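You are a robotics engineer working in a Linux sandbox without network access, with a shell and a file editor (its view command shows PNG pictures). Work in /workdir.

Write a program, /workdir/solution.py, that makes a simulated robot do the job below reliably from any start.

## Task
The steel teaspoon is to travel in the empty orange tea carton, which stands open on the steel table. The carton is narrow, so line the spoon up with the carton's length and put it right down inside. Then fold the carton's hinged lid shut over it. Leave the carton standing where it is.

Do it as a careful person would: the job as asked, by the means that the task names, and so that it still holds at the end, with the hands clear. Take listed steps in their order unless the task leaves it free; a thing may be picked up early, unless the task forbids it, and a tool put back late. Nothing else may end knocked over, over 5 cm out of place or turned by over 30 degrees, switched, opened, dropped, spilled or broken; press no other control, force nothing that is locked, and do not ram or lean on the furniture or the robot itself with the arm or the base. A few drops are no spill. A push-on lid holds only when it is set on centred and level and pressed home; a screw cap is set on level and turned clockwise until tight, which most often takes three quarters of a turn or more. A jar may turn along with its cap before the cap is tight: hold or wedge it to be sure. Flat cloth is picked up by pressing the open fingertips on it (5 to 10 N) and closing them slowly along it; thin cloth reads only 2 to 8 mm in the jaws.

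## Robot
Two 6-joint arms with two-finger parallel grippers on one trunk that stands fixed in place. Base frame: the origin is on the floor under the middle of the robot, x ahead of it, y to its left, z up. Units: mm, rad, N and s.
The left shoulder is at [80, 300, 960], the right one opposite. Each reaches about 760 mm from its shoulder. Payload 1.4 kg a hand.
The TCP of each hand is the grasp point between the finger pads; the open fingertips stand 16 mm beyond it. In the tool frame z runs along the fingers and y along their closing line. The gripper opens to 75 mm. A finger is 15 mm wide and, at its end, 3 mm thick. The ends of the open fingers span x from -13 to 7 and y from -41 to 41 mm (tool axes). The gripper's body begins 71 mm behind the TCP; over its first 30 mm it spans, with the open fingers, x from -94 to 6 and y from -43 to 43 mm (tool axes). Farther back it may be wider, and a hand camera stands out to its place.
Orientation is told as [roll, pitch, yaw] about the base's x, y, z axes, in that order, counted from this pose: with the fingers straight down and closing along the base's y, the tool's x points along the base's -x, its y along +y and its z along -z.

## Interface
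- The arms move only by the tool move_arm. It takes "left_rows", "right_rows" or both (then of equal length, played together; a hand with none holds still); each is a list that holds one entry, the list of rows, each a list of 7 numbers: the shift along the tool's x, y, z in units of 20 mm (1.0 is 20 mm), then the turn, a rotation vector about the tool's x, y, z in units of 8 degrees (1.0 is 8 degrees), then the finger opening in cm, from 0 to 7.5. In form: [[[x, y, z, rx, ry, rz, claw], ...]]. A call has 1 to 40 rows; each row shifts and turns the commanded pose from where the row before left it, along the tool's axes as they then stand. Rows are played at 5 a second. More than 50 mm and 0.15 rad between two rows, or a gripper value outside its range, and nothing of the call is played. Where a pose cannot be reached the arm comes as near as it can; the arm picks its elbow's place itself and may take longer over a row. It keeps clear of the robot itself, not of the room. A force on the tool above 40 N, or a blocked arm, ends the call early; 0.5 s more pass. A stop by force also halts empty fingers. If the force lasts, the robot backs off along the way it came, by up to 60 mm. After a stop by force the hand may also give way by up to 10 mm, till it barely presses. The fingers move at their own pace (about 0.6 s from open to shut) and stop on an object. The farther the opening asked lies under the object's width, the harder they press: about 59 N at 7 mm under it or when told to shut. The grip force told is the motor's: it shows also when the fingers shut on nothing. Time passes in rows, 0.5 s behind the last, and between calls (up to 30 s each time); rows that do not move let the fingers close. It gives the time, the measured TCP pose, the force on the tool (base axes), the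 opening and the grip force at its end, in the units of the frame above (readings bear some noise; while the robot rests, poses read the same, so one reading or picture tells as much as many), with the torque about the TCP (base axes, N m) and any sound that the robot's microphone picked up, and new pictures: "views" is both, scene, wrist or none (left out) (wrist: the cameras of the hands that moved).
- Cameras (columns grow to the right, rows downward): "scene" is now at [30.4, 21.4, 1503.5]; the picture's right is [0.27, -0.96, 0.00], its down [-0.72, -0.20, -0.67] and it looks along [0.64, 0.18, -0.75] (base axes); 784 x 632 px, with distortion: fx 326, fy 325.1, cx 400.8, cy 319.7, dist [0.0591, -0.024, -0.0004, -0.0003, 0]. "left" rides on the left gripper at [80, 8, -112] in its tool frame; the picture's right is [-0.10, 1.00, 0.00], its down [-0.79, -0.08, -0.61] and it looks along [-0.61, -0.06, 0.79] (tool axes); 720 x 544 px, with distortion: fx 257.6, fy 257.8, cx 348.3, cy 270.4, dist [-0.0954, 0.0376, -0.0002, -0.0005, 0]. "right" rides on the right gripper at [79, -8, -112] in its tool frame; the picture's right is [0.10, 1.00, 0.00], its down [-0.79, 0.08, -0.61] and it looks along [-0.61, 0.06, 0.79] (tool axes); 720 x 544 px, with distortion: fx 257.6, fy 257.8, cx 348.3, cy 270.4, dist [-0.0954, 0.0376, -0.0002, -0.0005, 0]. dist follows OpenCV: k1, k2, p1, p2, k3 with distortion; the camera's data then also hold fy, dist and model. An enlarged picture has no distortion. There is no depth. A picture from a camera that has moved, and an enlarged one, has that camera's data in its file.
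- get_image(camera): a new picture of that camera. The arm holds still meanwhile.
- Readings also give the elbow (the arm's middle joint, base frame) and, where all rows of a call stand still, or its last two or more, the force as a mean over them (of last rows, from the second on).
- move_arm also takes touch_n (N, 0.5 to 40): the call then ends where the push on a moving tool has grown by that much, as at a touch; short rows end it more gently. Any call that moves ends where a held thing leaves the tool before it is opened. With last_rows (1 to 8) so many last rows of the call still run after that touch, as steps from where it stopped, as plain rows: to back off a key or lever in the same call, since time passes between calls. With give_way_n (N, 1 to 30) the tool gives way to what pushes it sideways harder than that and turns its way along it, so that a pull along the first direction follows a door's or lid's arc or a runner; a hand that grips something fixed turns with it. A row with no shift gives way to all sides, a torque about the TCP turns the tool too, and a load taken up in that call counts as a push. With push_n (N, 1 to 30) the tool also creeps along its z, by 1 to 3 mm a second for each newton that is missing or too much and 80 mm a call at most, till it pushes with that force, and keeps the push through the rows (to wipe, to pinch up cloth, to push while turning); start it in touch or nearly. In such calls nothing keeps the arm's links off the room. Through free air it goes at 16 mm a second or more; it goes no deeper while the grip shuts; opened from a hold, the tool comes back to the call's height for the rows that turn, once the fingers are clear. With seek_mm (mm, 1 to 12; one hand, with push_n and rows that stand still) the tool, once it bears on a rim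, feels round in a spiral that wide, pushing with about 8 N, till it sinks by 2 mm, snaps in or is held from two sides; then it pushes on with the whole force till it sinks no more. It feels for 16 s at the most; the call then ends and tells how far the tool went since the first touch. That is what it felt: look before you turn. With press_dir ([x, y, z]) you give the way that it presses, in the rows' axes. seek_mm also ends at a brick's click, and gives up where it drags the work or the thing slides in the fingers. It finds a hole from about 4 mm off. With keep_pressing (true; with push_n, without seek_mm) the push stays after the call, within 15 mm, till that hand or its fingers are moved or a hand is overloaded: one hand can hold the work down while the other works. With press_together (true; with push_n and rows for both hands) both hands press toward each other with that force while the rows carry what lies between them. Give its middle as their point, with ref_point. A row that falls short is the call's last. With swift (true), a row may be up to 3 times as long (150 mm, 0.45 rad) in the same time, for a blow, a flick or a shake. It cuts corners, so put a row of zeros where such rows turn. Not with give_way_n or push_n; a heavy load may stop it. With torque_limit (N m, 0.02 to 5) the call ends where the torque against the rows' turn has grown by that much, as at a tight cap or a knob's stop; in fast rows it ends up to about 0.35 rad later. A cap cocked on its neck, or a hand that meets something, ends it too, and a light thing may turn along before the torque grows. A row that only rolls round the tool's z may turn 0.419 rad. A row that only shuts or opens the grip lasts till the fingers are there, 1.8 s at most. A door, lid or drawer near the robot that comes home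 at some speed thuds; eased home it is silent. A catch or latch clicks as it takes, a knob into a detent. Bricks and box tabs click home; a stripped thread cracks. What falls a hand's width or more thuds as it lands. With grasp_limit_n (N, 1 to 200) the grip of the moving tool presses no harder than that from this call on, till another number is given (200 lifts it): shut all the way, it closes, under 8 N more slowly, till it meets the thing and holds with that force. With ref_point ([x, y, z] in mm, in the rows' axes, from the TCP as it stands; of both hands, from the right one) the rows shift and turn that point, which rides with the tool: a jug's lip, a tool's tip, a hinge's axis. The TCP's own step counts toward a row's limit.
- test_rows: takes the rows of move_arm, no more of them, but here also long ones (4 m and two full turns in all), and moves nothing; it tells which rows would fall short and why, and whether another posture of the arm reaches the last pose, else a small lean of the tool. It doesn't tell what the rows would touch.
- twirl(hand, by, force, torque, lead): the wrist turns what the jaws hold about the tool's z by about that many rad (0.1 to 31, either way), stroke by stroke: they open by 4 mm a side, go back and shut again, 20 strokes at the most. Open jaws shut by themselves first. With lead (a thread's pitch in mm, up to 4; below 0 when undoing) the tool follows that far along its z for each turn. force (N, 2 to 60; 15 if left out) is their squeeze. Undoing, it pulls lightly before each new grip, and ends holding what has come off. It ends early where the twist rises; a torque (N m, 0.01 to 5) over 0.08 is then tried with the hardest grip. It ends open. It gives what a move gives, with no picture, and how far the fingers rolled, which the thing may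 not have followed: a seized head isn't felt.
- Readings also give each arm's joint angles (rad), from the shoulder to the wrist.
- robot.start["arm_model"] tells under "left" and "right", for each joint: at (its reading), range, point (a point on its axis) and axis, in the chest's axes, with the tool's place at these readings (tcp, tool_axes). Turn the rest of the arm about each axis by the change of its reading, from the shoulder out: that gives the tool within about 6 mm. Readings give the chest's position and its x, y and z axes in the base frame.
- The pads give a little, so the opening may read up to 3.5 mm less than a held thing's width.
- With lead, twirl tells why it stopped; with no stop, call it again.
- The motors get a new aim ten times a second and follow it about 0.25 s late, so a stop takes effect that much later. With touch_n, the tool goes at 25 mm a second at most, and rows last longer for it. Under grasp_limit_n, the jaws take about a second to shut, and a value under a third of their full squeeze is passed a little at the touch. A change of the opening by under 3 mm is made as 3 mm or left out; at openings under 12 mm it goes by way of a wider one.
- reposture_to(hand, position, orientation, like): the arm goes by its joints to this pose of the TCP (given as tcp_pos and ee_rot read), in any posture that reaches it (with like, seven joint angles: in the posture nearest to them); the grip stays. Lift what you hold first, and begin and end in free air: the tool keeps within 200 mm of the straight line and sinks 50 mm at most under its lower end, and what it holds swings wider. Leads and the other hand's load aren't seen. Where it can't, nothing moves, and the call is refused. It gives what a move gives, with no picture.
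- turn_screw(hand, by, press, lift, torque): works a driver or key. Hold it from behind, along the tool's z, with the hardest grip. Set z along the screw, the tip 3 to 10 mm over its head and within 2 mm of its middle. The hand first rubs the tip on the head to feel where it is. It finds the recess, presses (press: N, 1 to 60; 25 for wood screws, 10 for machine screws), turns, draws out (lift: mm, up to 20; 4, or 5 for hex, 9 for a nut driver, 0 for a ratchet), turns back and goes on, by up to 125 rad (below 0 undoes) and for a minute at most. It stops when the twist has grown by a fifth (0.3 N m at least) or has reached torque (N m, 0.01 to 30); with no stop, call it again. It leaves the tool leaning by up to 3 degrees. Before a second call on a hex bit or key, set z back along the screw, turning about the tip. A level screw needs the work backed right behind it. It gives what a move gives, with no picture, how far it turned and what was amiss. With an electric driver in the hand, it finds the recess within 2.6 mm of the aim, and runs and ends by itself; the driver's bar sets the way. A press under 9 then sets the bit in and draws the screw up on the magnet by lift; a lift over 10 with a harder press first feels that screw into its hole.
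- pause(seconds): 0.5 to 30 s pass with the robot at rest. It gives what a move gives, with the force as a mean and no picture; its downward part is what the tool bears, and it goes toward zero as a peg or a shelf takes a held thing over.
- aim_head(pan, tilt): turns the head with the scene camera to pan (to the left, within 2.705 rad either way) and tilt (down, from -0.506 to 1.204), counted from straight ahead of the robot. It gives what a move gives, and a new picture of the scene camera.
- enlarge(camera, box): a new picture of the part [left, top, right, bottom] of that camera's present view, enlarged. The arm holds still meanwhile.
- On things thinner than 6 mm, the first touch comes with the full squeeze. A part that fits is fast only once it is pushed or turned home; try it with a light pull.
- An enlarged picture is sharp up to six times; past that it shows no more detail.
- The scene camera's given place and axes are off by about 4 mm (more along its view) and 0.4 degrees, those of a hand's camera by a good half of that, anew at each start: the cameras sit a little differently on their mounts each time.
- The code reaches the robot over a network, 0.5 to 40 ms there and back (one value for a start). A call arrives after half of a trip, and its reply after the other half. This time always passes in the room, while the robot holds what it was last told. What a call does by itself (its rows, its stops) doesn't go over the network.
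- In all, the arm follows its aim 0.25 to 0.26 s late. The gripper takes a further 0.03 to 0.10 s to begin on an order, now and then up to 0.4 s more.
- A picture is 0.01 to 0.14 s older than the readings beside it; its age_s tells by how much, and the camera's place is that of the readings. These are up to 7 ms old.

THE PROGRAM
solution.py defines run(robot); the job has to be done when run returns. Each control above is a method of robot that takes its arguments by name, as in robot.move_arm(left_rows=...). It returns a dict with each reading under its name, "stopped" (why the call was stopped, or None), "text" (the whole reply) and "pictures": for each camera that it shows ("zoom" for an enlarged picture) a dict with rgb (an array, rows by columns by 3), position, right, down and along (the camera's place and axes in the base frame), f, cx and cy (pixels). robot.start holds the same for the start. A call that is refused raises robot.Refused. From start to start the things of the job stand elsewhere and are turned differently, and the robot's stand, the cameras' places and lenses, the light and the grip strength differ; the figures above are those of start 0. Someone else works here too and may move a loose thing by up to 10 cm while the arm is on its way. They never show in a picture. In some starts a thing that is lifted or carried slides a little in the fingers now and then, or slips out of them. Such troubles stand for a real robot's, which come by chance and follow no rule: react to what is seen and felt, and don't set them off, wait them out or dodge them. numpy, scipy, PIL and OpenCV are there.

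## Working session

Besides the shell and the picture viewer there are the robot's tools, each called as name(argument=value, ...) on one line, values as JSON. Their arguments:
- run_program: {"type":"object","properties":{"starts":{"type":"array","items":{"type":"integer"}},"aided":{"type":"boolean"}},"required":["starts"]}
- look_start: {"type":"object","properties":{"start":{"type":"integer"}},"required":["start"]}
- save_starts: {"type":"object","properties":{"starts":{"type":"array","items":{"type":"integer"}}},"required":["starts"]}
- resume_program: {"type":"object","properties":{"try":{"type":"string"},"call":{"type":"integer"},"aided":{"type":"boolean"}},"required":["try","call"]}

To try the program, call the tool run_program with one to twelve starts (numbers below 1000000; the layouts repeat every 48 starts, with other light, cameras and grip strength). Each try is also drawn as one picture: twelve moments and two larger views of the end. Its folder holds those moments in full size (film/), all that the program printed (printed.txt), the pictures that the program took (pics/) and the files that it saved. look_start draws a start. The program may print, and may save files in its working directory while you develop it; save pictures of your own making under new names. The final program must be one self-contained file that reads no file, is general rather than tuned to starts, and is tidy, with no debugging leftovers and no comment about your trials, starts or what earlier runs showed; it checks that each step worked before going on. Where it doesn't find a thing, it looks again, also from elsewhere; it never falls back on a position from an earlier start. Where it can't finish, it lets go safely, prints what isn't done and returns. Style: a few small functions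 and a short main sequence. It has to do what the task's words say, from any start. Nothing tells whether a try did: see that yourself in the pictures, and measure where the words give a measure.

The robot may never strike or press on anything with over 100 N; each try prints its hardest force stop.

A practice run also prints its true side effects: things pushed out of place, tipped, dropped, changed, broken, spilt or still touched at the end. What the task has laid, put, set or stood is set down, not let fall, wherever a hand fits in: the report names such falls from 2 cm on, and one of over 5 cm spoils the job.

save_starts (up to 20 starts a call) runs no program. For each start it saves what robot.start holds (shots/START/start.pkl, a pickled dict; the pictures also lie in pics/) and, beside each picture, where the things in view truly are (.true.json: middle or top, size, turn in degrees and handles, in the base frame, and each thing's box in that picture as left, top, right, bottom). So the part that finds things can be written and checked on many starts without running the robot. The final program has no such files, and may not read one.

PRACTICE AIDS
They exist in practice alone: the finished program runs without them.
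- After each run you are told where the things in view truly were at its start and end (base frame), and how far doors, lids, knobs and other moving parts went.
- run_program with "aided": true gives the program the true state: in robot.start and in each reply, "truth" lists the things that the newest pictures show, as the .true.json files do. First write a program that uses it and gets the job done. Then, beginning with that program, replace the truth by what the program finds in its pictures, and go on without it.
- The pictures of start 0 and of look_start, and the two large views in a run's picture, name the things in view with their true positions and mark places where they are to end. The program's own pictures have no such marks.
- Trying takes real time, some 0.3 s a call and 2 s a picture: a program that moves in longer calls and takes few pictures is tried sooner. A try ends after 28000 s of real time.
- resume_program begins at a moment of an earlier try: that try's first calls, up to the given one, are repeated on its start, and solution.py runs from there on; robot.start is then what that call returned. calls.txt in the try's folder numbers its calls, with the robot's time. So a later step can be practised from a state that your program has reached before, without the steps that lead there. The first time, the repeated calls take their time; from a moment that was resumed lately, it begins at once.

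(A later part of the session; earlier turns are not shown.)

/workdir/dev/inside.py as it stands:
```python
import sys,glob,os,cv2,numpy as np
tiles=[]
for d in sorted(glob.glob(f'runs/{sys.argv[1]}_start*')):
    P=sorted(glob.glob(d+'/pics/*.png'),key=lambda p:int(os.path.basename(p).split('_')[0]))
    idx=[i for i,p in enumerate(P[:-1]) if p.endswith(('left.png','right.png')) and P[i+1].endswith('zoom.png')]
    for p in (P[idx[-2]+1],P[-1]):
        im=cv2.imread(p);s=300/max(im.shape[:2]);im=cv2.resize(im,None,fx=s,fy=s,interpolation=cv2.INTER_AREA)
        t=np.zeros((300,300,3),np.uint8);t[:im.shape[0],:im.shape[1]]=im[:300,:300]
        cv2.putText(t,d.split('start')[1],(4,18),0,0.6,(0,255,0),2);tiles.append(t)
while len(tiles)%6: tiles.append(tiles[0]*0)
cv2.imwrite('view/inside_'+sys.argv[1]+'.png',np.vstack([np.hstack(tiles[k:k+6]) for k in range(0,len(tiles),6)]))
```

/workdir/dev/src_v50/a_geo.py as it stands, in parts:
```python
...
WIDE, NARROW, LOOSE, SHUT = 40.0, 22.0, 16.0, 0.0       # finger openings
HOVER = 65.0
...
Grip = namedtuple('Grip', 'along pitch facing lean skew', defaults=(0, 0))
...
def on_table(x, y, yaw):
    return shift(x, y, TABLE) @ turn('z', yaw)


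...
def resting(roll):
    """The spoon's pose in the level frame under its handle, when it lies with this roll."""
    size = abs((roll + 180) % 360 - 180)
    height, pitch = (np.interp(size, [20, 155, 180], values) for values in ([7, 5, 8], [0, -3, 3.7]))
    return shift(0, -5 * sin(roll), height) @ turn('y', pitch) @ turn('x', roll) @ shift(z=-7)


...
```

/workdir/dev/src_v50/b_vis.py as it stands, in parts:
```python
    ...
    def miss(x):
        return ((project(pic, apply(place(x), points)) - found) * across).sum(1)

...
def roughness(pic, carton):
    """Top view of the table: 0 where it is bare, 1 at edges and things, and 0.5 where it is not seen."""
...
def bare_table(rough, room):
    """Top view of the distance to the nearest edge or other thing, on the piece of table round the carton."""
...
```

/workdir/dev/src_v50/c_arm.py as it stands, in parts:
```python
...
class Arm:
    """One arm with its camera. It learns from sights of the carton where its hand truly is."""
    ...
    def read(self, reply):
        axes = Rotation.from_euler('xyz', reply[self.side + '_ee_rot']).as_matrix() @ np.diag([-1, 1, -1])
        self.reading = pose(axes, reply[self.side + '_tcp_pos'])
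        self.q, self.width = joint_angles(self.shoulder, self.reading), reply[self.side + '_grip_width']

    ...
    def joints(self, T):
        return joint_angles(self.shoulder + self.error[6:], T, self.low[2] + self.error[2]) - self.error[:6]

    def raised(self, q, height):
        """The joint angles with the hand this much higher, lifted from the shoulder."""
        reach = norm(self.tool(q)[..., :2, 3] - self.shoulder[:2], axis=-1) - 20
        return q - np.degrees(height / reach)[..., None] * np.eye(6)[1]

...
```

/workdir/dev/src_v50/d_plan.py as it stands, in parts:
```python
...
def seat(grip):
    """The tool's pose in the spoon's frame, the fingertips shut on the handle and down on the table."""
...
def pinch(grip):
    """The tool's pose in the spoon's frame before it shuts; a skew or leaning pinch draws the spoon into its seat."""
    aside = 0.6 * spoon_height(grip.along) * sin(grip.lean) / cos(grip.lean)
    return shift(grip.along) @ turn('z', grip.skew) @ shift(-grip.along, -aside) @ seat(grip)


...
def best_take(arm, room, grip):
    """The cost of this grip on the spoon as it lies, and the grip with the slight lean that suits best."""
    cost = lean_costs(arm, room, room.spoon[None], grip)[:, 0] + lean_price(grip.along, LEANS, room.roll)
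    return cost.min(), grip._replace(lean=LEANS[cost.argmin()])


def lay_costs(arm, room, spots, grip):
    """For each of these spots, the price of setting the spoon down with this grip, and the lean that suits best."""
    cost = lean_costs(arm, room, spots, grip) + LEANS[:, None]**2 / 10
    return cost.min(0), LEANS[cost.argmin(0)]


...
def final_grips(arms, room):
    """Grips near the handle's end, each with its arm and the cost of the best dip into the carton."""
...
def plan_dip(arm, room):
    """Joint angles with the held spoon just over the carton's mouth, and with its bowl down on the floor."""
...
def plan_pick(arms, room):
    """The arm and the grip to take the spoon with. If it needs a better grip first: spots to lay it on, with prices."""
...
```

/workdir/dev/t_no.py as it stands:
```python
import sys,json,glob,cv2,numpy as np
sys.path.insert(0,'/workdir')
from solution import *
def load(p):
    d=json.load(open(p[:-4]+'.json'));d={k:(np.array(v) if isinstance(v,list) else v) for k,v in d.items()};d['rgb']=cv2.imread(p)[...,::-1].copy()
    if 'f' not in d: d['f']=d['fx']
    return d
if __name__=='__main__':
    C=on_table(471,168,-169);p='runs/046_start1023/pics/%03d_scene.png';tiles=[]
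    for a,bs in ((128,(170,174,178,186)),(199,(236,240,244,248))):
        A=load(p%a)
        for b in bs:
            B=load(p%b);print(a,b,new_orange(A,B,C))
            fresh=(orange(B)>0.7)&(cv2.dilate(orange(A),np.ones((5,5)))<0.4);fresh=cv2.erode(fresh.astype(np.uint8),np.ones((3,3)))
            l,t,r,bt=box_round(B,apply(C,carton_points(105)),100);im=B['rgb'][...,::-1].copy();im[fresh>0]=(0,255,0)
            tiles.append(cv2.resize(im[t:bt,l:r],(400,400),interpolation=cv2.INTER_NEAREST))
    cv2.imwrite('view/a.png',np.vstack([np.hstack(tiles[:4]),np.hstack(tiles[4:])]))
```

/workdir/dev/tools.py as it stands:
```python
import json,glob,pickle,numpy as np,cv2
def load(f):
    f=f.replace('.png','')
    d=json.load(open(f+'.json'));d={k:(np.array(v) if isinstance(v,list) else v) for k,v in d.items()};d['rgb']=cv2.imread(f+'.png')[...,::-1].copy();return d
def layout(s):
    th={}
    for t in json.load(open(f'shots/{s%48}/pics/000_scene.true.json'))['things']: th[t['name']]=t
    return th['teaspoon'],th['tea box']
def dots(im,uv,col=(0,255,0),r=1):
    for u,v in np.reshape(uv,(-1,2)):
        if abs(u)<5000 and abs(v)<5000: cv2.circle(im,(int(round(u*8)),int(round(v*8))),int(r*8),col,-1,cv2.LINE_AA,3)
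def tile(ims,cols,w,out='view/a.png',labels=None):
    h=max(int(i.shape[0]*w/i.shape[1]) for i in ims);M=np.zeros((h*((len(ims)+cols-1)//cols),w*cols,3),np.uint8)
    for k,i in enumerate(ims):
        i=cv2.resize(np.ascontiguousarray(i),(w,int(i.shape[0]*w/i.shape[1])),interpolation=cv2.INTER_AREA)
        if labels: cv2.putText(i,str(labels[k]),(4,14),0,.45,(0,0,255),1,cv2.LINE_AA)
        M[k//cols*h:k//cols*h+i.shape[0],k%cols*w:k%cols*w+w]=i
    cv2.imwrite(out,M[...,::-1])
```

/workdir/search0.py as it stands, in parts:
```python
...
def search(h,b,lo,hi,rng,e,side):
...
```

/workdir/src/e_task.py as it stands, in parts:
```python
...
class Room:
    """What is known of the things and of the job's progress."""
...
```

View /workdir/view/a.png

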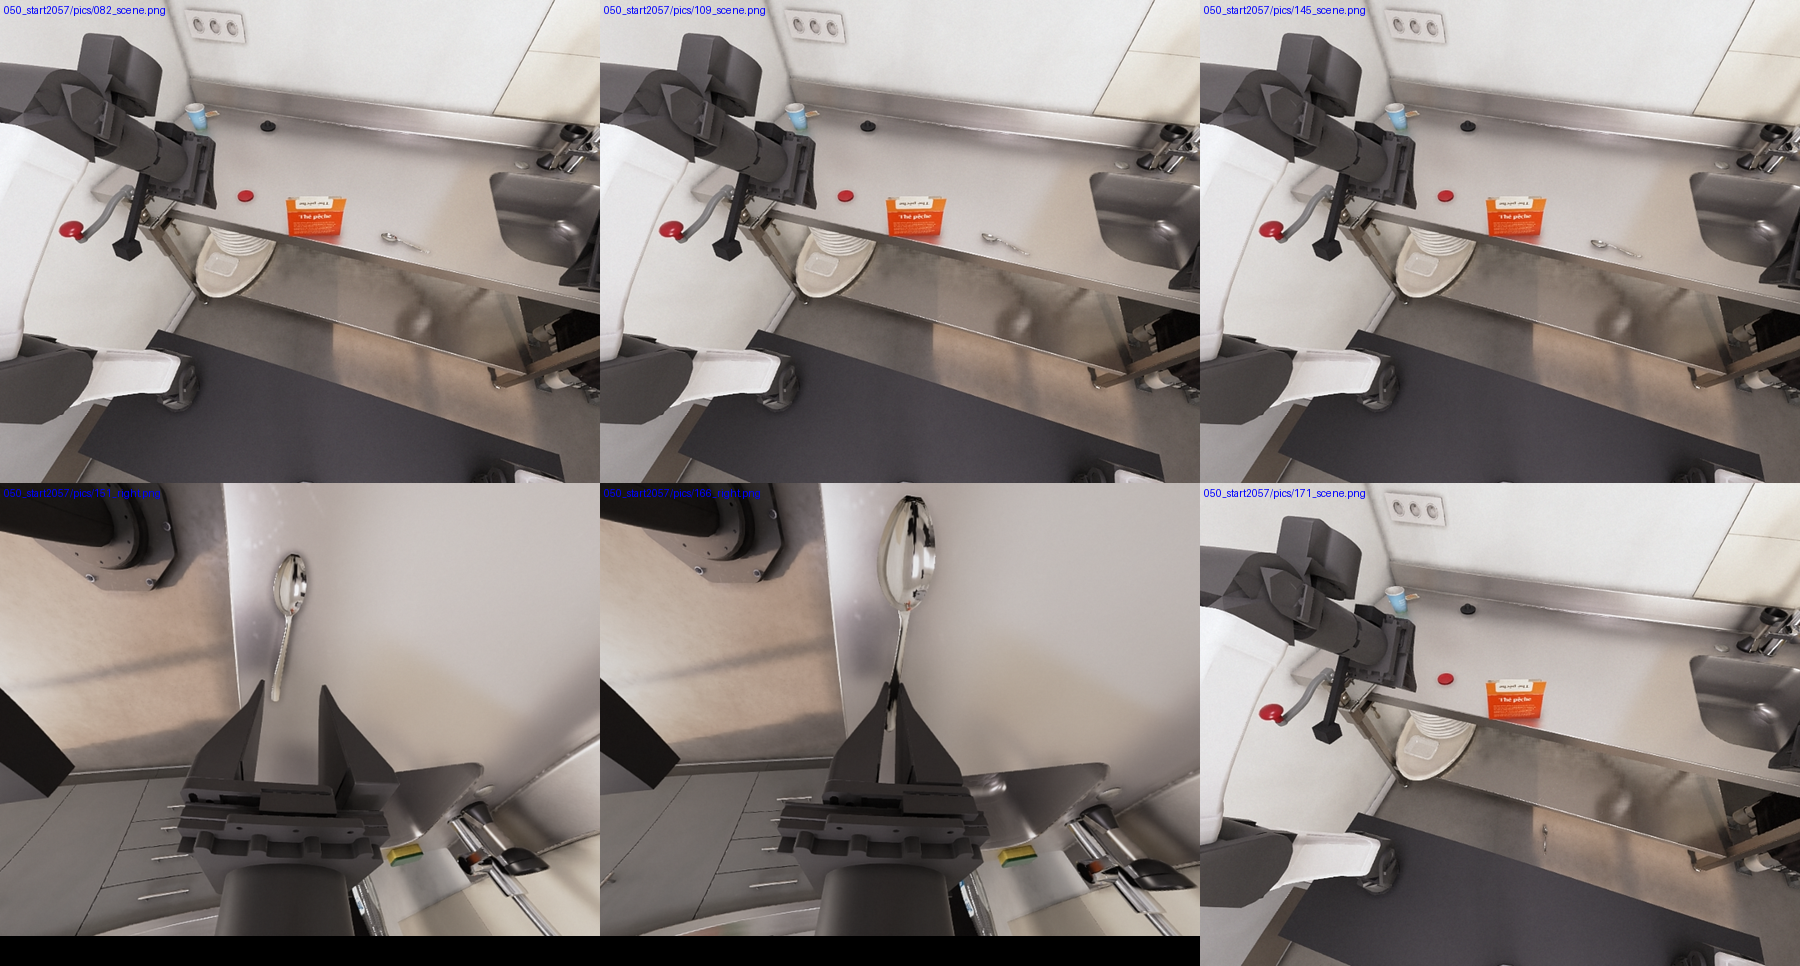

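```bash
cd /workdir; cat > dev/stat_bounce.py <<'EOF'
import glob,re,numpy as np
R=[]
for f in sorted(glob.glob('runs/0*/log.txt')):
    if int(f[5:8])<20: continue
    L=open(f).read().split('\n');g=None
    for i,l in enumerate(L):
        if '] ease' in l: g=re.search(r's(-?\d+)',l.split('lean')[1]); g=g and int(g.group(1))
        m=re.search(r' mv . \d+ \[(.*?)\] miss.*left the tool',l)
        if not m: continue
        p=np.array(eval(m.group(1)))
        for n in L[i+1:i+40]:
            s=re.search(r'spoon (head|wrist) o\d+ q([\d.]+) \[.*?\] \[(.*?)\]',n)
            if s and float(s.group(2))>0.57:
                e=np.array(eval(s.group(3)));R.append((p[2]-904,np.linalg.norm(e-p[:2]),g or 0,f[5:-8]));break
R.sort();H=np.array([r[0] for r in R]);D=np.array([r[1] for r in R]);print(len(R))
for a,b in ((0,50),(50,85),(85,130),(130,180),(180,400)):
    k=(H>=a)&(H<b)
    if k.any(): print(a,b,k.sum(),np.percentile(D[k],[25,50,75,90,100]).round())
print([(round(r[0]),round(r[1]),r[3]) for r in R if r[1]>90])
EOF
python dev/stat_bounce.py; grep -l 'on the floor' -r runs/*/printed.txt | head; sed -n 1,40p dev/off.py
```

```text
79
0 50 6 [ 61.  64.  84. 212. 333.]
50 85 52 [19. 31. 42. 54. 72.]
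85 130 6 [21. 28. 33. 37. 40.]
130 180 9 [25. 41. 62. 72. 99.]
180 400 6 [103. 138. 277. 396. 470.]
[(31, 91, '030_start43'), (44, 333, '025_start46'), (177, 99, '022_start39'), (181, 470, '022_start17'), (236, 136, '023_start33'), (270, 92, '022_start39'), (280, 322, '026_start5'), (352, 140, '029_start44')]
from types import SimpleNamespace
import sys,time,pickle;sys.path.insert(0,'dev')
from tools import *
exec(''.join(open(f'src/{f}.py').read() for f in('a_geo','b_vis','c_arm','d_plan')))
LOG=[]
def note_plan(arm,spoon,x,c): LOG.append(f"{arm.side[0]}{'free' if spoon is None else 'dir'} {c:.0f} s{x[0]:.0f} p{x[1]:.0f} a{x[2]:.0f} r{x[4]:.0f} g{x[7]:.0f}")
def note_shift(arm,facing,along,pitch,lean,spot,c): LOG.append(f"SHIFT {arm.side[0]} {c:.0f} f{facing} s{along:.0f} p{pitch:.0f} l{lean:.0f} {np.round(spot)}")
def note_dip(arm,room,x,c,end,way,wc,bottom): LOG.append(f"DIP {c:.0f} way {wc:.0f}")
def note_fold(arm,x,c): LOG.append(f"{arm.side[0]}fold {c:.0f} {x.round().astype(int)}")
def setup(s):
    st=pickle.load(open(f'shots/{s}/start.pkl','rb'));rb=SimpleNamespace(start=st)
    arms=[Arm(rb,h) for h in('left','right')];sp,b=layout(s)
    room=SimpleNamespace(carton=on_table(*b['centre'][:2],b['yaw']),lid=LID_OPEN,spoon=on_table(*sp['centre'][:2],sp['yaw']),tried=[],roll=0)
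    return st,arms,room

def gdesc(g): return 'none' if g is None else f"f{g.facing} s{g.along:.0f} p{g.pitch} l{g.lean} k{g.skew}"
def note_pick(room,least,arm,grip,put,direct,n):
    t=f"{least:.0f} (dir {direct:.0f} best {min(g[2] for g in room.grips):.0f} n{n}) {arm.side[0]} {gdesc(grip)}"
    if put is not None:
        c=lay_costs(arm,room,put[0],grip)[0];k=(c+put[1]).argmin();T=put[0][k];t+=f" -> {T[:2,3].round()} {atan(T[1,0],T[0,0]):.0f} lay {c[k]:.0f} rest {put[1][k]:.0f}"
    LOG.append(t)
```

```bash
cd /workdir; cat > dev/t_carry.py <<'EOF'
import sys,glob,os,pickle,time
sys.path.insert(0,'/workdir/dev')
from t_no import load
import json
from types import SimpleNamespace
from multiprocessing import Pool
src=''.join(l for f in sorted(glob.glob('/workdir/src/[a-y]_*.py')) for l in open(f) if not l.rstrip().endswith('# dev'))
exec(src)
def truth(s):
    T=json.load(open(glob.glob(f'shots/{s}/pics/*scene.true.json')[0]))
    T=T if isinstance(T,list) else T.get('things',T)
    return {t['name']:t for t in T}
PICS={}
for d in sorted(glob.glob('runs/04[5689]_start*')+glob.glob('runs/050_start*')):
    s=int(d.split('start')[1])%48
    P=[p for p in sorted(glob.glob(d+'/pics/*scene.png')) if int(os.path.basename(p)[:3])>20]
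    if d.split('start')[1] not in('1010','1011','2055'): PICS[s]=P[1]
def setup(s):
    from tools import layout
    st=pickle.load(open(f'shots/{s}/start.pkl','rb'));rb=SimpleNamespace(start=st)
    arms=[Arm(rb,h) for h in('left','right')];sp,b=layout(s)
    room=Room();room.carton=on_table(*b['centre'][:2],b['yaw']);room.spoon=on_table(*sp['centre'][:2],sp['yaw']);room.picture=load(PICS[s])
    room.bare=bare_table(roughness(room.picture,room.carton),room)
    if 'inland_map' in globals(): room.inland=inland_map(room.bare)
    return arms,room
def one(s):
    arms,room=setup(s);out=[]
    f=f'/tmp/grips{s}.pkl'
    if not os.path.exists(f): pickle.dump([(a.side,tuple(g),c) for a,g,c in final_grips(arms,room)],open(f,'wb'))
    room.grips=[(arms[side=='right'],Grip(*g),c) for side,g,c in pickle.load(open(f,'rb'))]
    for _ in range(4):
        arm,grip,stop=plan_pick(arms,room)
        arm.q=arm.raised(arm.joints(room.spoon@pinch(grip)),HOVER);arm.held=inv(seat(grip))@resting(0);arm.opening=SHUT
        if stop:
            spots,prices=stop;cost,leans=lay_costs(arm,room,spots,grip);b=(cost+prices).argmin()
            goal=arm.raised(arm.joints(spots[b]@seat(grip._replace(lean=leans[b]))),HOVER)
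            out.append((s,'stage',arm.side,arm.q,goal,arm.held,room.spoon,spots[b]));room.spoon=spots[b]
        else:
            out.append((s,'dip',arm.side,arm.q,plan_dip(arm,room)[0],arm.held,room.spoon,[c for a,g,c in room.grips if a is arm and g[:3]==grip[:3]][0]+best_take(arm,room,grip)[0]));break
    return out
if __name__=='__main__':
    S=[int(v) for v in sys.argv[2:]] or sorted(PICS);print(len(S),set(range(48))-set(PICS))
    with Pool(2) as p: R=sum(p.map(one,S,1),[])
    pickle.dump(R,open(sys.argv[1],'wb'));print(len(R))
EOF
export OMP_NUM_THREADS=1 OPENBLAS_NUM_THREADS=1; time python dev/t_carry.py /tmp/carry0.pkl
```

```text
46 {2, 3}
77
real	7m47.867s
user	15m7.850s
sys	0m7.841s
```

```bash
cd /workdir; ls; ls runs | tail -15; wc -l solution.py src/*.py; python dev/inside.py 050
```

```text
build.py
cal.pkl
dev
err.pkl
mont.py
pics
runs
s0.txt
s1.txt
search0.py
shots
solution.py
src
start0
summ.py
t.py
t2.py
view
049_start1052
049_start1053
049_start1055
050_start2052
050_start2053
050_start2054
050_start2055
050_start2056
050_start2057
050_start2058
050_start2059
050_start2060
050_start2061
050_start2062
050_start2063
  1320 solution.py
   228 src/a_geo.py
   272 src/b_vis.py
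   116 src/c_arm.py
   322 src/d_plan.py
   407 src/e_task.py
    79 src/z_dev.py
  2744 total
```

View /workdir/view/inside_050.png

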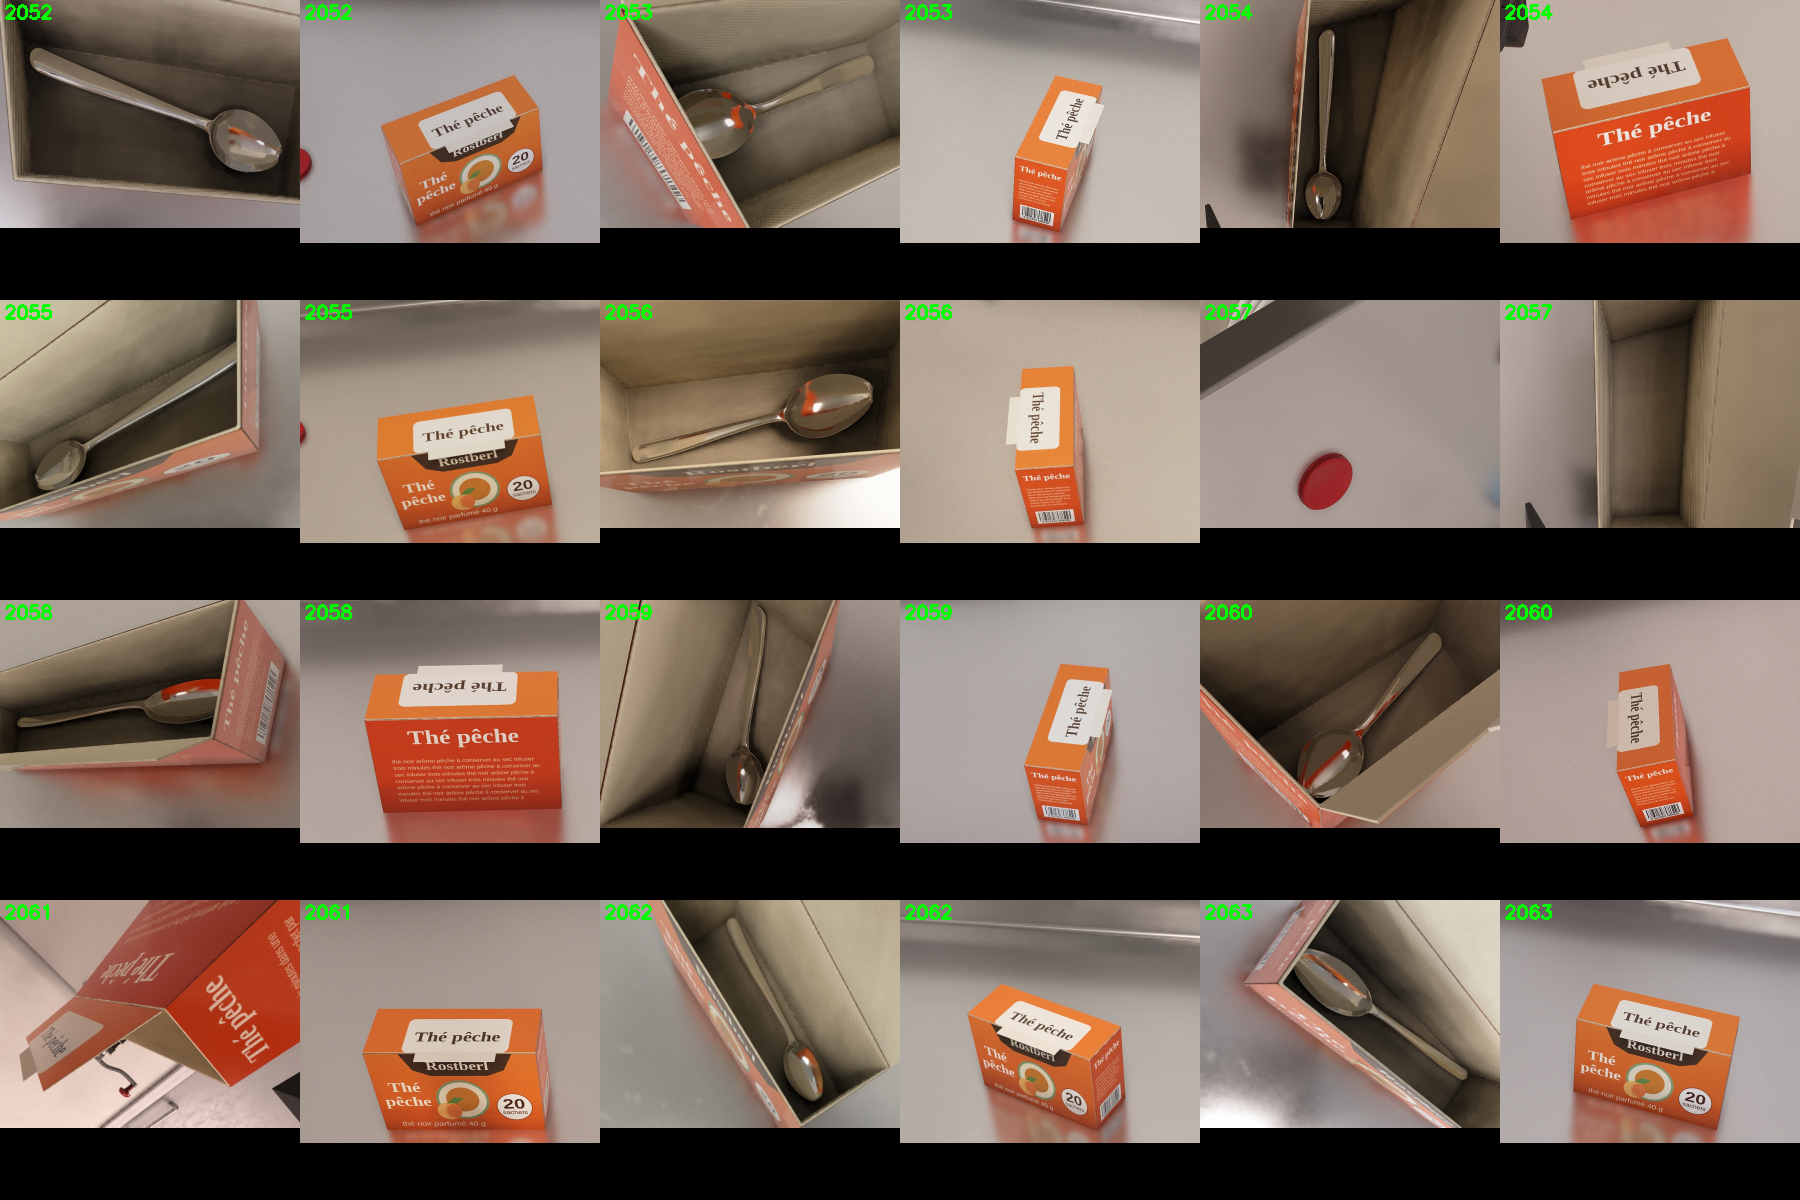

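```bash
cd /workdir; cat src/d_plan.py
```

```text
# ---------------------------------------------------------------- planning

def off_line(points, a, b):
    """Level distance of points from the stretch between a and b."""
    way, d = (b - a)[:2], (points - a)[..., :2]
    return norm(d - np.clip(d @ way / (way @ way + 1), 0, 1)[..., None] * way, axis=-1)


def clearance(arm, q, room, opening, held=None, lid=None, touching=None):
    """How far the arm, and the spoon if held, keep from everything but the 'table' or 'lid' that the fingers touch."""
    elbow, wrist, tool = arm.links(q)
    lid, balls = room.lid if lid is None else lid, hand_balls(opening)
    x, y, z = np.moveaxis(apply(tool, balls[:, :3]), -1, 0)
    home = room.carton[:3, 3]
    work = off_line(np.stack([x, y, z], -1), home, home if room.spoon is None else room.spoon[:3, 3])
    other_arm = np.maximum(np.maximum(arm.sign * y + 240, 1150 - z), x - 430)
    unknown_things = np.maximum(z - TABLE - 160, 300 - work)
    zone = np.minimum(np.minimum(other_arm, unknown_things), x - 110) - balls[:, 3]

    forearm = elbow[..., None, :3, 3] + np.linspace(0, 1, 6)[:, None] * (wrist - elbow)[..., None, :3, 3]
    spoon = np.zeros((0, 3)) if held is None else apply(held, SPOON_POINTS)
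    points = np.concatenate([np.stack([x, y, z], -1), forearm, apply(tool, spoon)], -2)
    radii = np.r_[balls[:, 3], np.full(6, 45), np.zeros(spoon.shape[-2])]
    local = apply(inv(room.carton), points).astype(np.float32)
    table = (local[..., 2] - radii)[..., 12 * (touching == 'table'):]
    carton = (carton_distance(local, lid) - radii)[..., 12 * (touching == 'lid'):]
    edges = apply(inv(tool) @ room.carton, carton_points(lid)).astype(np.float32)
    hand = hand_distance(edges, opening) + (touching == 'lid') * 2 * over(edges[..., 2] + 40)
    return np.concatenate([zone, table, carton, hand], -1).min(-1)


def plan_route(arm, room, goal, margin=30):
    """Joint angles from here to the goal, wide of everything; a held spoon stays above the table."""
    start, along = arm.q, np.linspace(0, 3, 37)
    blend = over(1 - abs(along[:, None] - np.arange(4)))
    straight = np.linspace(start, goal, 4)
    least = min(8, *clearance(arm, straight[[0, 3]], room, arm.opening, arm.held) - 2)

    def corners(X):
        return straight + np.pad(X.reshape(-1, 2, 6), ((0, 0), (1, 1), (0, 0)))

    def cost(X):
        Q = blend @ corners(X)
        free = clearance(arm, Q, room, arm.opening, arm.held)
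        steps = norm(np.diff(Q, axis=1) * [8, 8, 6, 4, 3, 2], axis=-1)
        risk = over(margin - free)**2 / 60
        if arm.held is not None:
            centres = (arm.tool(Q) @ arm.held)[..., :3, 3]
            risk += over(off_line(centres, centres[0, 0], centres[0, -1]) - 50) / 5
        strain = arm.strain(Q[:, [12, 24]]).sum(-1)
        return (steps * (1 + risk[:, 1:] + risk[:, :-1])).sum(-1) + 300 * strain + 1e5 * over(least - free).sum(-1)

    best, reach = np.zeros(12), np.tile([20, 35, 35, 45, 45, 60], 2)
    if cost(best[None])[0] > 1.3 * norm((goal - start) * [8, 8, 6, 4, 3, 2]) + 300:
        found, found_cost = evolve(cost, -reach, reach, 300, 25, 60)
        best = found if found_cost < cost(best[None])[0] else best
    if cost(best[None])[0] > 1e5:
        raise Setback(f'the {arm.side} arm has no clear way')
    return corners(best)[0, 1:]


def plan_view(arm, room, targets, wrist=None, distance=240):
    """The cost and the joint angles of the best view on the targets, with the last two joints about as asked."""
    inside = apply(inv(room.carton), targets)

    def cost(Q):
        eye = arm.tool(Q) @ arm.mount
        x, y, z = np.moveaxis(apply(inv(eye), targets), -1, 0)
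        way, local = eye[:, :3, 3] - targets.mean(0), apply(inv(room.carton), eye[:, :3, 3])
        total = ((over(abs(atan(x, z)) - 35) + over(abs(atan(y, z) + 22) - 15)).mean(1)
                 + abs(norm(way, axis=1) - distance) / 10 + over(50 - atan(way[:, 2], norm(way[:, :2], axis=1))) / 3
                 + over(40 - clearance(arm, Q, room, WIDE)))
        if wrist is None:
            return total + 60 * np.mean([behind_carton(point, local, room.lid) for point in inside], 0)
        off_lid = abs((local[:, 1] - 29) * sin(room.lid) + (local[:, 2] - RIM) * cos(room.lid))
        return total + over(55 - off_lid) + abs(Q[:, 4:] - wrist) @ [0.12, 0.1]

    q, least = evolve(cost, arm.low, arm.high, 2500, 35)
    return least, arm, q


def plan_hover(arm, room, q):
    """Joint angles near these from which the hand's camera has the whole spoon in view."""
    targets = apply(room.spoon, SPOON_SIDE[[0, 6, -1]])

    def cost(X):
        eye = arm.tool(q + X) @ arm.mount
        x, y, z = np.moveaxis(apply(inv(eye), targets), -1, 0)
        way, local = eye[:, :3, 3] - targets[1], apply(inv(room.carton), eye[:, :3, 3])
        hidden = np.mean([behind_carton(point, local, room.lid) for point in apply(inv(room.carton), targets)], 0)
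        return ((over(abs(atan(x, z)) - 42) + over(abs(atan(y, z)) - 36)).max(1) + 40 * hidden + norm(X, axis=1) / 4
                + over(45 - atan(way[:, 2], norm(way[:, :2], axis=1))) / 2 + over(norm(way, axis=1) - 240) / 5
                + 20 * arm.strain(q + X) + over(25 - clearance(arm, q + X, room, arm.opening)))

    found, least = evolve(cost, np.full(6, -25), np.full(6, 25), 600, 25, 80)
    return q + found * (least + 2 < cost(np.zeros((1, 6)))[0])


def seat(grip):
    """The tool's pose in the spoon's frame, the fingertips shut on the handle and down on the table."""
    axes = turn('x', grip.lean) @ turn('y', grip.pitch) @ turn('z', grip.facing) @ turn('x', 180)
    rise, height = axes[..., 2, :3], spoon_height(grip.along)
    corner = np.clip(-8 * rise[..., 0], -1, 1)
    depth = (height - (5 - 3 * abs(corner)) * abs(rise[..., 0]) - 5 * abs(rise[..., 1])) / -rise[..., 2]
    return shift(grip.along, 0, height) @ axes @ shift(-1 - 3 * corner, 0, depth - 16)


def pinch(grip):
    """The tool's pose in the spoon's frame before it shuts; a skew or leaning pinch draws the spoon into its seat."""
    aside = 0.6 * spoon_height(grip.along) * sin(grip.lean) / cos(grip.lean)
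    return shift(grip.along) @ turn('z', grip.skew) @ shift(-grip.along, -aside) @ seat(grip)


def straddle(grip):
    """The opening that the fingers come down with."""
    return NARROW + 0.6 * abs(grip.skew) + 0.4 * over(abs(grip.lean) - 10)


def pinch_cost(arm, room, T, opening):
    """A price for each of these tool poses on the table: 0 if it is easy, infinite if it is out of reach."""
    q = arm.joints(T)
    cost, within = np.full(len(T), np.inf), arm.strain(q) == 0
    low, middle, high = (clearance(arm, arm.raised(q[within], height), room, width, touching='table')
                         for height, width in ((0, NARROW), (HOVER / 3, opening), (HOVER, max(opening, WIDE))))
    free = np.minimum(low, middle)
    cost[within] = np.where(free > -10, 6 * over(8 - free) + over(20 - high) + over(40 - q[within, 2]), np.inf)
    return cost + sum(20 * (apart(T, tried) < 20) for tried in room.tried)


def lean_costs(arm, room, spoons, grip):
    """The price of this grip for each of the slight leans (rows) and each of these spoon poses (columns)."""
    grips = [grip._replace(lean=lean, skew=0) for lean in LEANS]
    return np.array([pinch_cost(arm, room, spoons @ pinch(grip), straddle(grip)) for grip in grips])


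def lean_price(along, lean, roll):
    """The price of leaning otherwise than the spoon, whose flat handle may then turn on its side in the fingers."""
    roll = (roll + 90) % 180 - 90
    return (lean - 0.9 * roll * (abs(roll) > 9))**2 / np.where(along < FLAT_END, 5, 100)


def best_take(arm, room, grip):
    """The cost of this grip on the spoon as it lies, and the grip with the slight lean that suits best."""
    cost = lean_costs(arm, room, room.spoon[None], grip)[:, 0] + lean_price(grip.along, LEANS, room.roll)
    return cost.min(), grip._replace(lean=LEANS[cost.argmin()])


def lay_costs(arm, room, spots, grip):
    """For each of these spots, the price of setting the spoon down with this grip, and the lean that suits best."""
    cost = lean_costs(arm, room, spots, grip) + LEANS[:, None]**2 / 10
    return cost.min(0), LEANS[cost.argmin(0)]


def upturned(held):
    return held[..., 2, 2] > 0


def dipped(end, incline, yaw, roll, x, y, gap, upturned):
    """The spoon's pose in the carton's frame, its bowl down near one end and the gap over the floor."""
    T = (turn('z', end) @ shift(x, y) @ turn('z', yaw) @ turn('y', incline) @ turn('x', roll + 180 * upturned)
         @ shift(-70, 0, -9.5))
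    return shift(z=FLOOR + 4 + gap - apply(T, SPOON_POINTS)[..., 2].min(-1)) @ T


DIP_LOW, DIP_HIGH = [10, -25, -60, 60, -8], [78, 25, 60, 67, 8]     # incline, yaw, roll, x, y
GAPS = 1, 30, 80                    # a dip may end over the floor only where the hand cannot get lower


def overhang(points):
    """How far these points in the carton's frame reach out of its mouth, where they are under the rim."""
    return over(np.minimum((abs(points[..., :2]) - [68, 21]).max(-1), RIM + 5 - points[..., 2]).max(-1))


def dip_cost(arm, room, held, end, X):
    """How far the spoon has yet to sink from this dip, with a price on tight spots and on awkward angles."""
    spoon = dipped(end, *X.T, upturned(held))
    fingers = apply(spoon @ inv(held), np.linspace([0, 0, 16], [0, 0, -104], 25))
    through = over(8 - carton_distance(fingers, room.lid).min(-1)) + overhang(fingers) / 3
    tool = room.carton @ spoon @ inv(held)
    q, sink = arm.joints(tool), (spoon @ [0, 0, 7, 1])[:, 2] - FLOOR - 7
    tight = over(7 - clearance(arm, q, room, LOOSE))
    return (sink + X[:, 5] + 6 * overhang(apply(spoon, SPOON_POINTS)) + 20 * (through + arm.strain(q))
            + 3 * tight * (1 + tight) + 60 * over(abs(tool[:, 2, 1]) - 0.4)
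            + 1.5 * over(X[:, 0] - 70) + 0.5 * over(abs(X[:, 1]) - 12))


def final_grips(arms, room):
    """Grips near the handle's end, each with its arm and the cost of the best dip into the carton."""
    def cost(X):
        return dip_cost(arm, room, inv(seat(Grip(X[:, 0], pitch, facing))), end, X[:, 1:]) + 1.2 * (-32 - X[:, 0])

    grips = []
    for gap in GAPS:
        for arm, facing, pitch, end in product(arms, (0, 180), range(-40, 41, 8), (0, 180)):
            x, least = evolve(cost, [-44, *DIP_LOW, 0], [-32, *DIP_HIGH, gap], 500, 30, 60)
            if least < 130 + 1.5 * gap:
                grips.append((arm, Grip(x[0], pitch, facing), least + facing / 8 + pitch**2 / 150))
                if gap > 1 or least > 75: log('grip', arm.side[0], facing, pitch, end, r1(x, 0), f'{least:.0f}')  # dev
        if grips:
            return grips
    raise Setback('no hand has a way into the carton')


def plan_exit(arm, room, bottom):
    """The cost and the end of the best straight way, in joint angles, that lifts the held spoon out of the carton."""
    def cost(X):
        Q = bottom + X[:, None] * np.linspace(0, 1, 16)[1:, None]
        free = clearance(arm, Q, room, LOOSE, arm.held)
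        spoon = apply(inv(room.carton) @ arm.tool(Q) @ arm.held, SPOON_POINTS)
        height = spoon[:, -1, :, 2].min(-1) - RIM
        return (norm(X, axis=1) / 3 + 5 * over(18 - height) + 2 * over(height - 22) + 20 * arm.strain(bottom + X)
                + (0.7 * over(np.linspace(6, 18, 15) - free) + 30 * over(3 - free) + overhang(spoon)).sum(-1))

    way, least = evolve(cost, [-15, -35, -40, -45, -35, -45], [15, 25, 40, 45, 35, 45], 600, 30, 80)
    return least, bottom + way


def plan_dip(arm, room):
    """Joint angles with the held spoon just over the carton's mouth, and with its bowl down on the floor."""
    plans = []
    for gap, end in product(GAPS, (0, 180) * 2):
        x, dip = evolve(lambda X: dip_cost(arm, room, arm.held, end, X), [*DIP_LOW, 0], [*DIP_HIGH, gap], 1500, 50)
        if dip < min([plan[0] for plan in plans] + [260]):
            bottom = arm.joints(room.carton @ dipped(end, *x, upturned(arm.held)) @ inv(arm.held))
            way, mouth = plan_exit(arm, room, bottom)
            if way < 120:
                plans.append((dip + way, mouth, bottom))
                if dip + way <= min(plan[0] for plan in plans): note = (arm, room, x, dip, end, mouth - bottom, way, bottom)  # dev
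    if not plans:
        raise Setback(f'the {arm.side} hand has no way into the carton')
    note_dip(*note)  # dev
    return min(plans, key=lambda plan: plan[0])[1:]


def bare_spots(room, count=1000):
    """The spoon's own place and random ones on bare table, with a price on those near an edge or another thing."""
    spots = on_table(*RANDOM.uniform([300, -380, -180], [690, 380, 180], (20 * count, 3)).T)
    spots[0] = room.spoon
    cells = (apply(spots, SPOON_POINTS[::2])[..., 1::-1] - GRID[0, 0, 1::-1]) / 2
    free = sample(room.bare, cells).min(-1)
    chosen = np.r_[0, 1 + np.flatnonzero(free[1:] > 20)[:count]]
    return spots[chosen], over(90 - free[chosen]) / 4


def best_lift(arm, room, grip):
    """The cost and the grip of the easiest pinch with this grip's pitch and facing, to carry the spoon elsewhere."""
    along, least, best = np.array([-56, -42, -26, -10, 1, 12]), np.inf, grip
    ways = [(lean**2 / 25 + skew**2 / 40, lean, skew) for lean in range(-56, 57, 7) for skew in range(-45, 46, 15)]
    for price, lean, skew in sorted(ways):
        grips = grip._replace(along=along, lean=lean, skew=skew)
        T, opening = room.spoon @ pinch(grips), straddle(grips)
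        if price < least and arm.strain(arm.joints(T)).min() == 0:
            swung = apply(inv(room.carton) @ T @ inv(seat(grips)), SPOON_POINTS)
            cost = (price + abs(along) / 10 + abs(grip.pitch) / 16 + pinch_cost(arm, room, T, opening)
                    + lean_price(along, lean, room.roll) + (along < FLAT_END) * skew**2 / 10 + over(-43 - along)
                    + 5 * over(3 - hand_distance(apply(inv(pinch(grips)), SPOON_OUTLINE[0]), opening).min(-1))
                    + 5 * over(abs(skew) / 4 - carton_distance(swung, room.lid).min(-1)))
            if cost.min() < least:
                least, best = cost.min(), grips._replace(along=along[cost.argmin()])
    return least, best


def plan_pick(arms, room):
    """The arm and the grip to take the spoon with. If it needs a better grip first: spots to lay it on, with prices."""
    (spots, prices), options, takes, lifts = bare_spots(room), [], [], []
    for arm, grip, dip in room.grips:
        cost, leaning = best_take(arm, room, grip)
        options.append((cost + dip, arm, leaning, None))
        takes.append(lean_costs(arm, room, spots, grip) + dip)
    for arm, facing, pitch in product(arms, (0, 180), range(-48, 49, 8)):
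        cost, grip = best_lift(arm, room, Grip(0, pitch, facing))
        lifts.append((cost, arm, grip, lay_costs(arm, room, spots, grip)[0]))

    # What is left to do from each spot, however the spoon comes to rest: one more grip, or two.
    takes, lays = np.min(takes, 0).T, np.array([lift[-1] for lift in lifts])
    rest = prices + np.mean([(takes + lean_price(-40, LEANS, roll)).min(1) for roll in (-16, 0, 0, 16)], 0)
    rest = np.minimum(rest, prices + (lays + (lays + rest).min(1, keepdims=True) + 35).min(0))
    rest += norm(spots[:, :3, 3] - room.spoon[:3, 3], axis=1) / 40 + 25
    rest[0] += 50
    options += [(cost + (lay + rest).min(), arm, grip, (spots, rest)) for cost, arm, grip, lay in lifts]
    least, *plan = min(options, key=lambda option: option[0])
    note_pick(room, least, *plan, min(o[0] for o in options if o[3] is None), len(spots))  # dev
    if np.isinf(least):
        raise Setback('the spoon is out of reach')
    return plan


def lid_push(arm, room, X, share, gap=0):
    """The push when this share of the lid's swing is done, with the shut fingers the gap off the lid."""
    down, side, roll = (X[..., 2:5] + share * X[..., 5:8]).T
    way, lid = room.carton[:3, 3] - arm.shoulder, min(room.lid + 20, LID_OPEN) * (1 - share)
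    axes = turn('z', atan(way[1], way[0])) @ turn('y', down) @ turn('x', side) @ turn('z', roll)
    face = room.carton @ shift(0, 29, RIM + 1) @ turn('x', -lid)
    spot = shift(X[..., 0], -44 - (X[..., 1] - 44) * min(lid / 90, 1))
    hand = spot @ pose((inv(face) @ axes)[..., :3, :3]) @ shift(-1, 0, -16)
    x, y, z = np.moveaxis(apply(hand, SHUT_FINGERS), -1, 0)
    depth = -z * (abs(x) < 77) * (-y < 59 + 11 * (abs(x - 6) < 38))
    past = depth.max(-1)
    lever = np.where(depth > past[..., None] - 3, -y, 70).min(-1)
    return Push(arm.joints(face @ shift(z=past + gap) @ hand), lid, past, lever)


def plan_fold(arm, room):
    """The cost and the parameters of the best way for this arm to push the lid round.
    The light carton tips unless the push begins far from the hinge, on the lid's tab if that can be reached."""
    def cost(X):
        start, off_centre = arm.raised(lid_push(arm, room, X, 0, 15).q, 40), abs(X[:, 0] - 6)
        total = (off_centre / 10 + 10 * over(np.minimum(off_centre - 22, X[:, 1] - 52)) + norm(X[:, 5:], axis=1) / 10
                 + 20 * arm.strain(start) + over(15 - clearance(arm, start, room, SHUT)))
        for share in np.linspace(0, 1, 6):
            q, lid, past, lever = lid_push(arm, room, X, share)
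            free = clearance(arm, q, room, SHUT, lid=lid, touching='lid')
            flank = abs(arm.tool(q)[:, :3, 2] @ (room.carton @ turn('x', -lid))[:3, 2] + 1)
            total += (20 * arm.strain(q) + 2 * over(15 - free) + 100 * over(flank - 1.85) + over(past - 5) / 2
                      + over(past - 5 - over(lever - X[:, 1])) + (lid > 70) * over(62 - lever))
        return total

    x, least = evolve(cost, [-58, 40, 90, -70, -112, -45, -60, -60], [58, 61, 185, 70, 112, 45, 60, 60], 2500, 40)
    note_fold(arm, x, least)  # dev
    return least, arm, x
```

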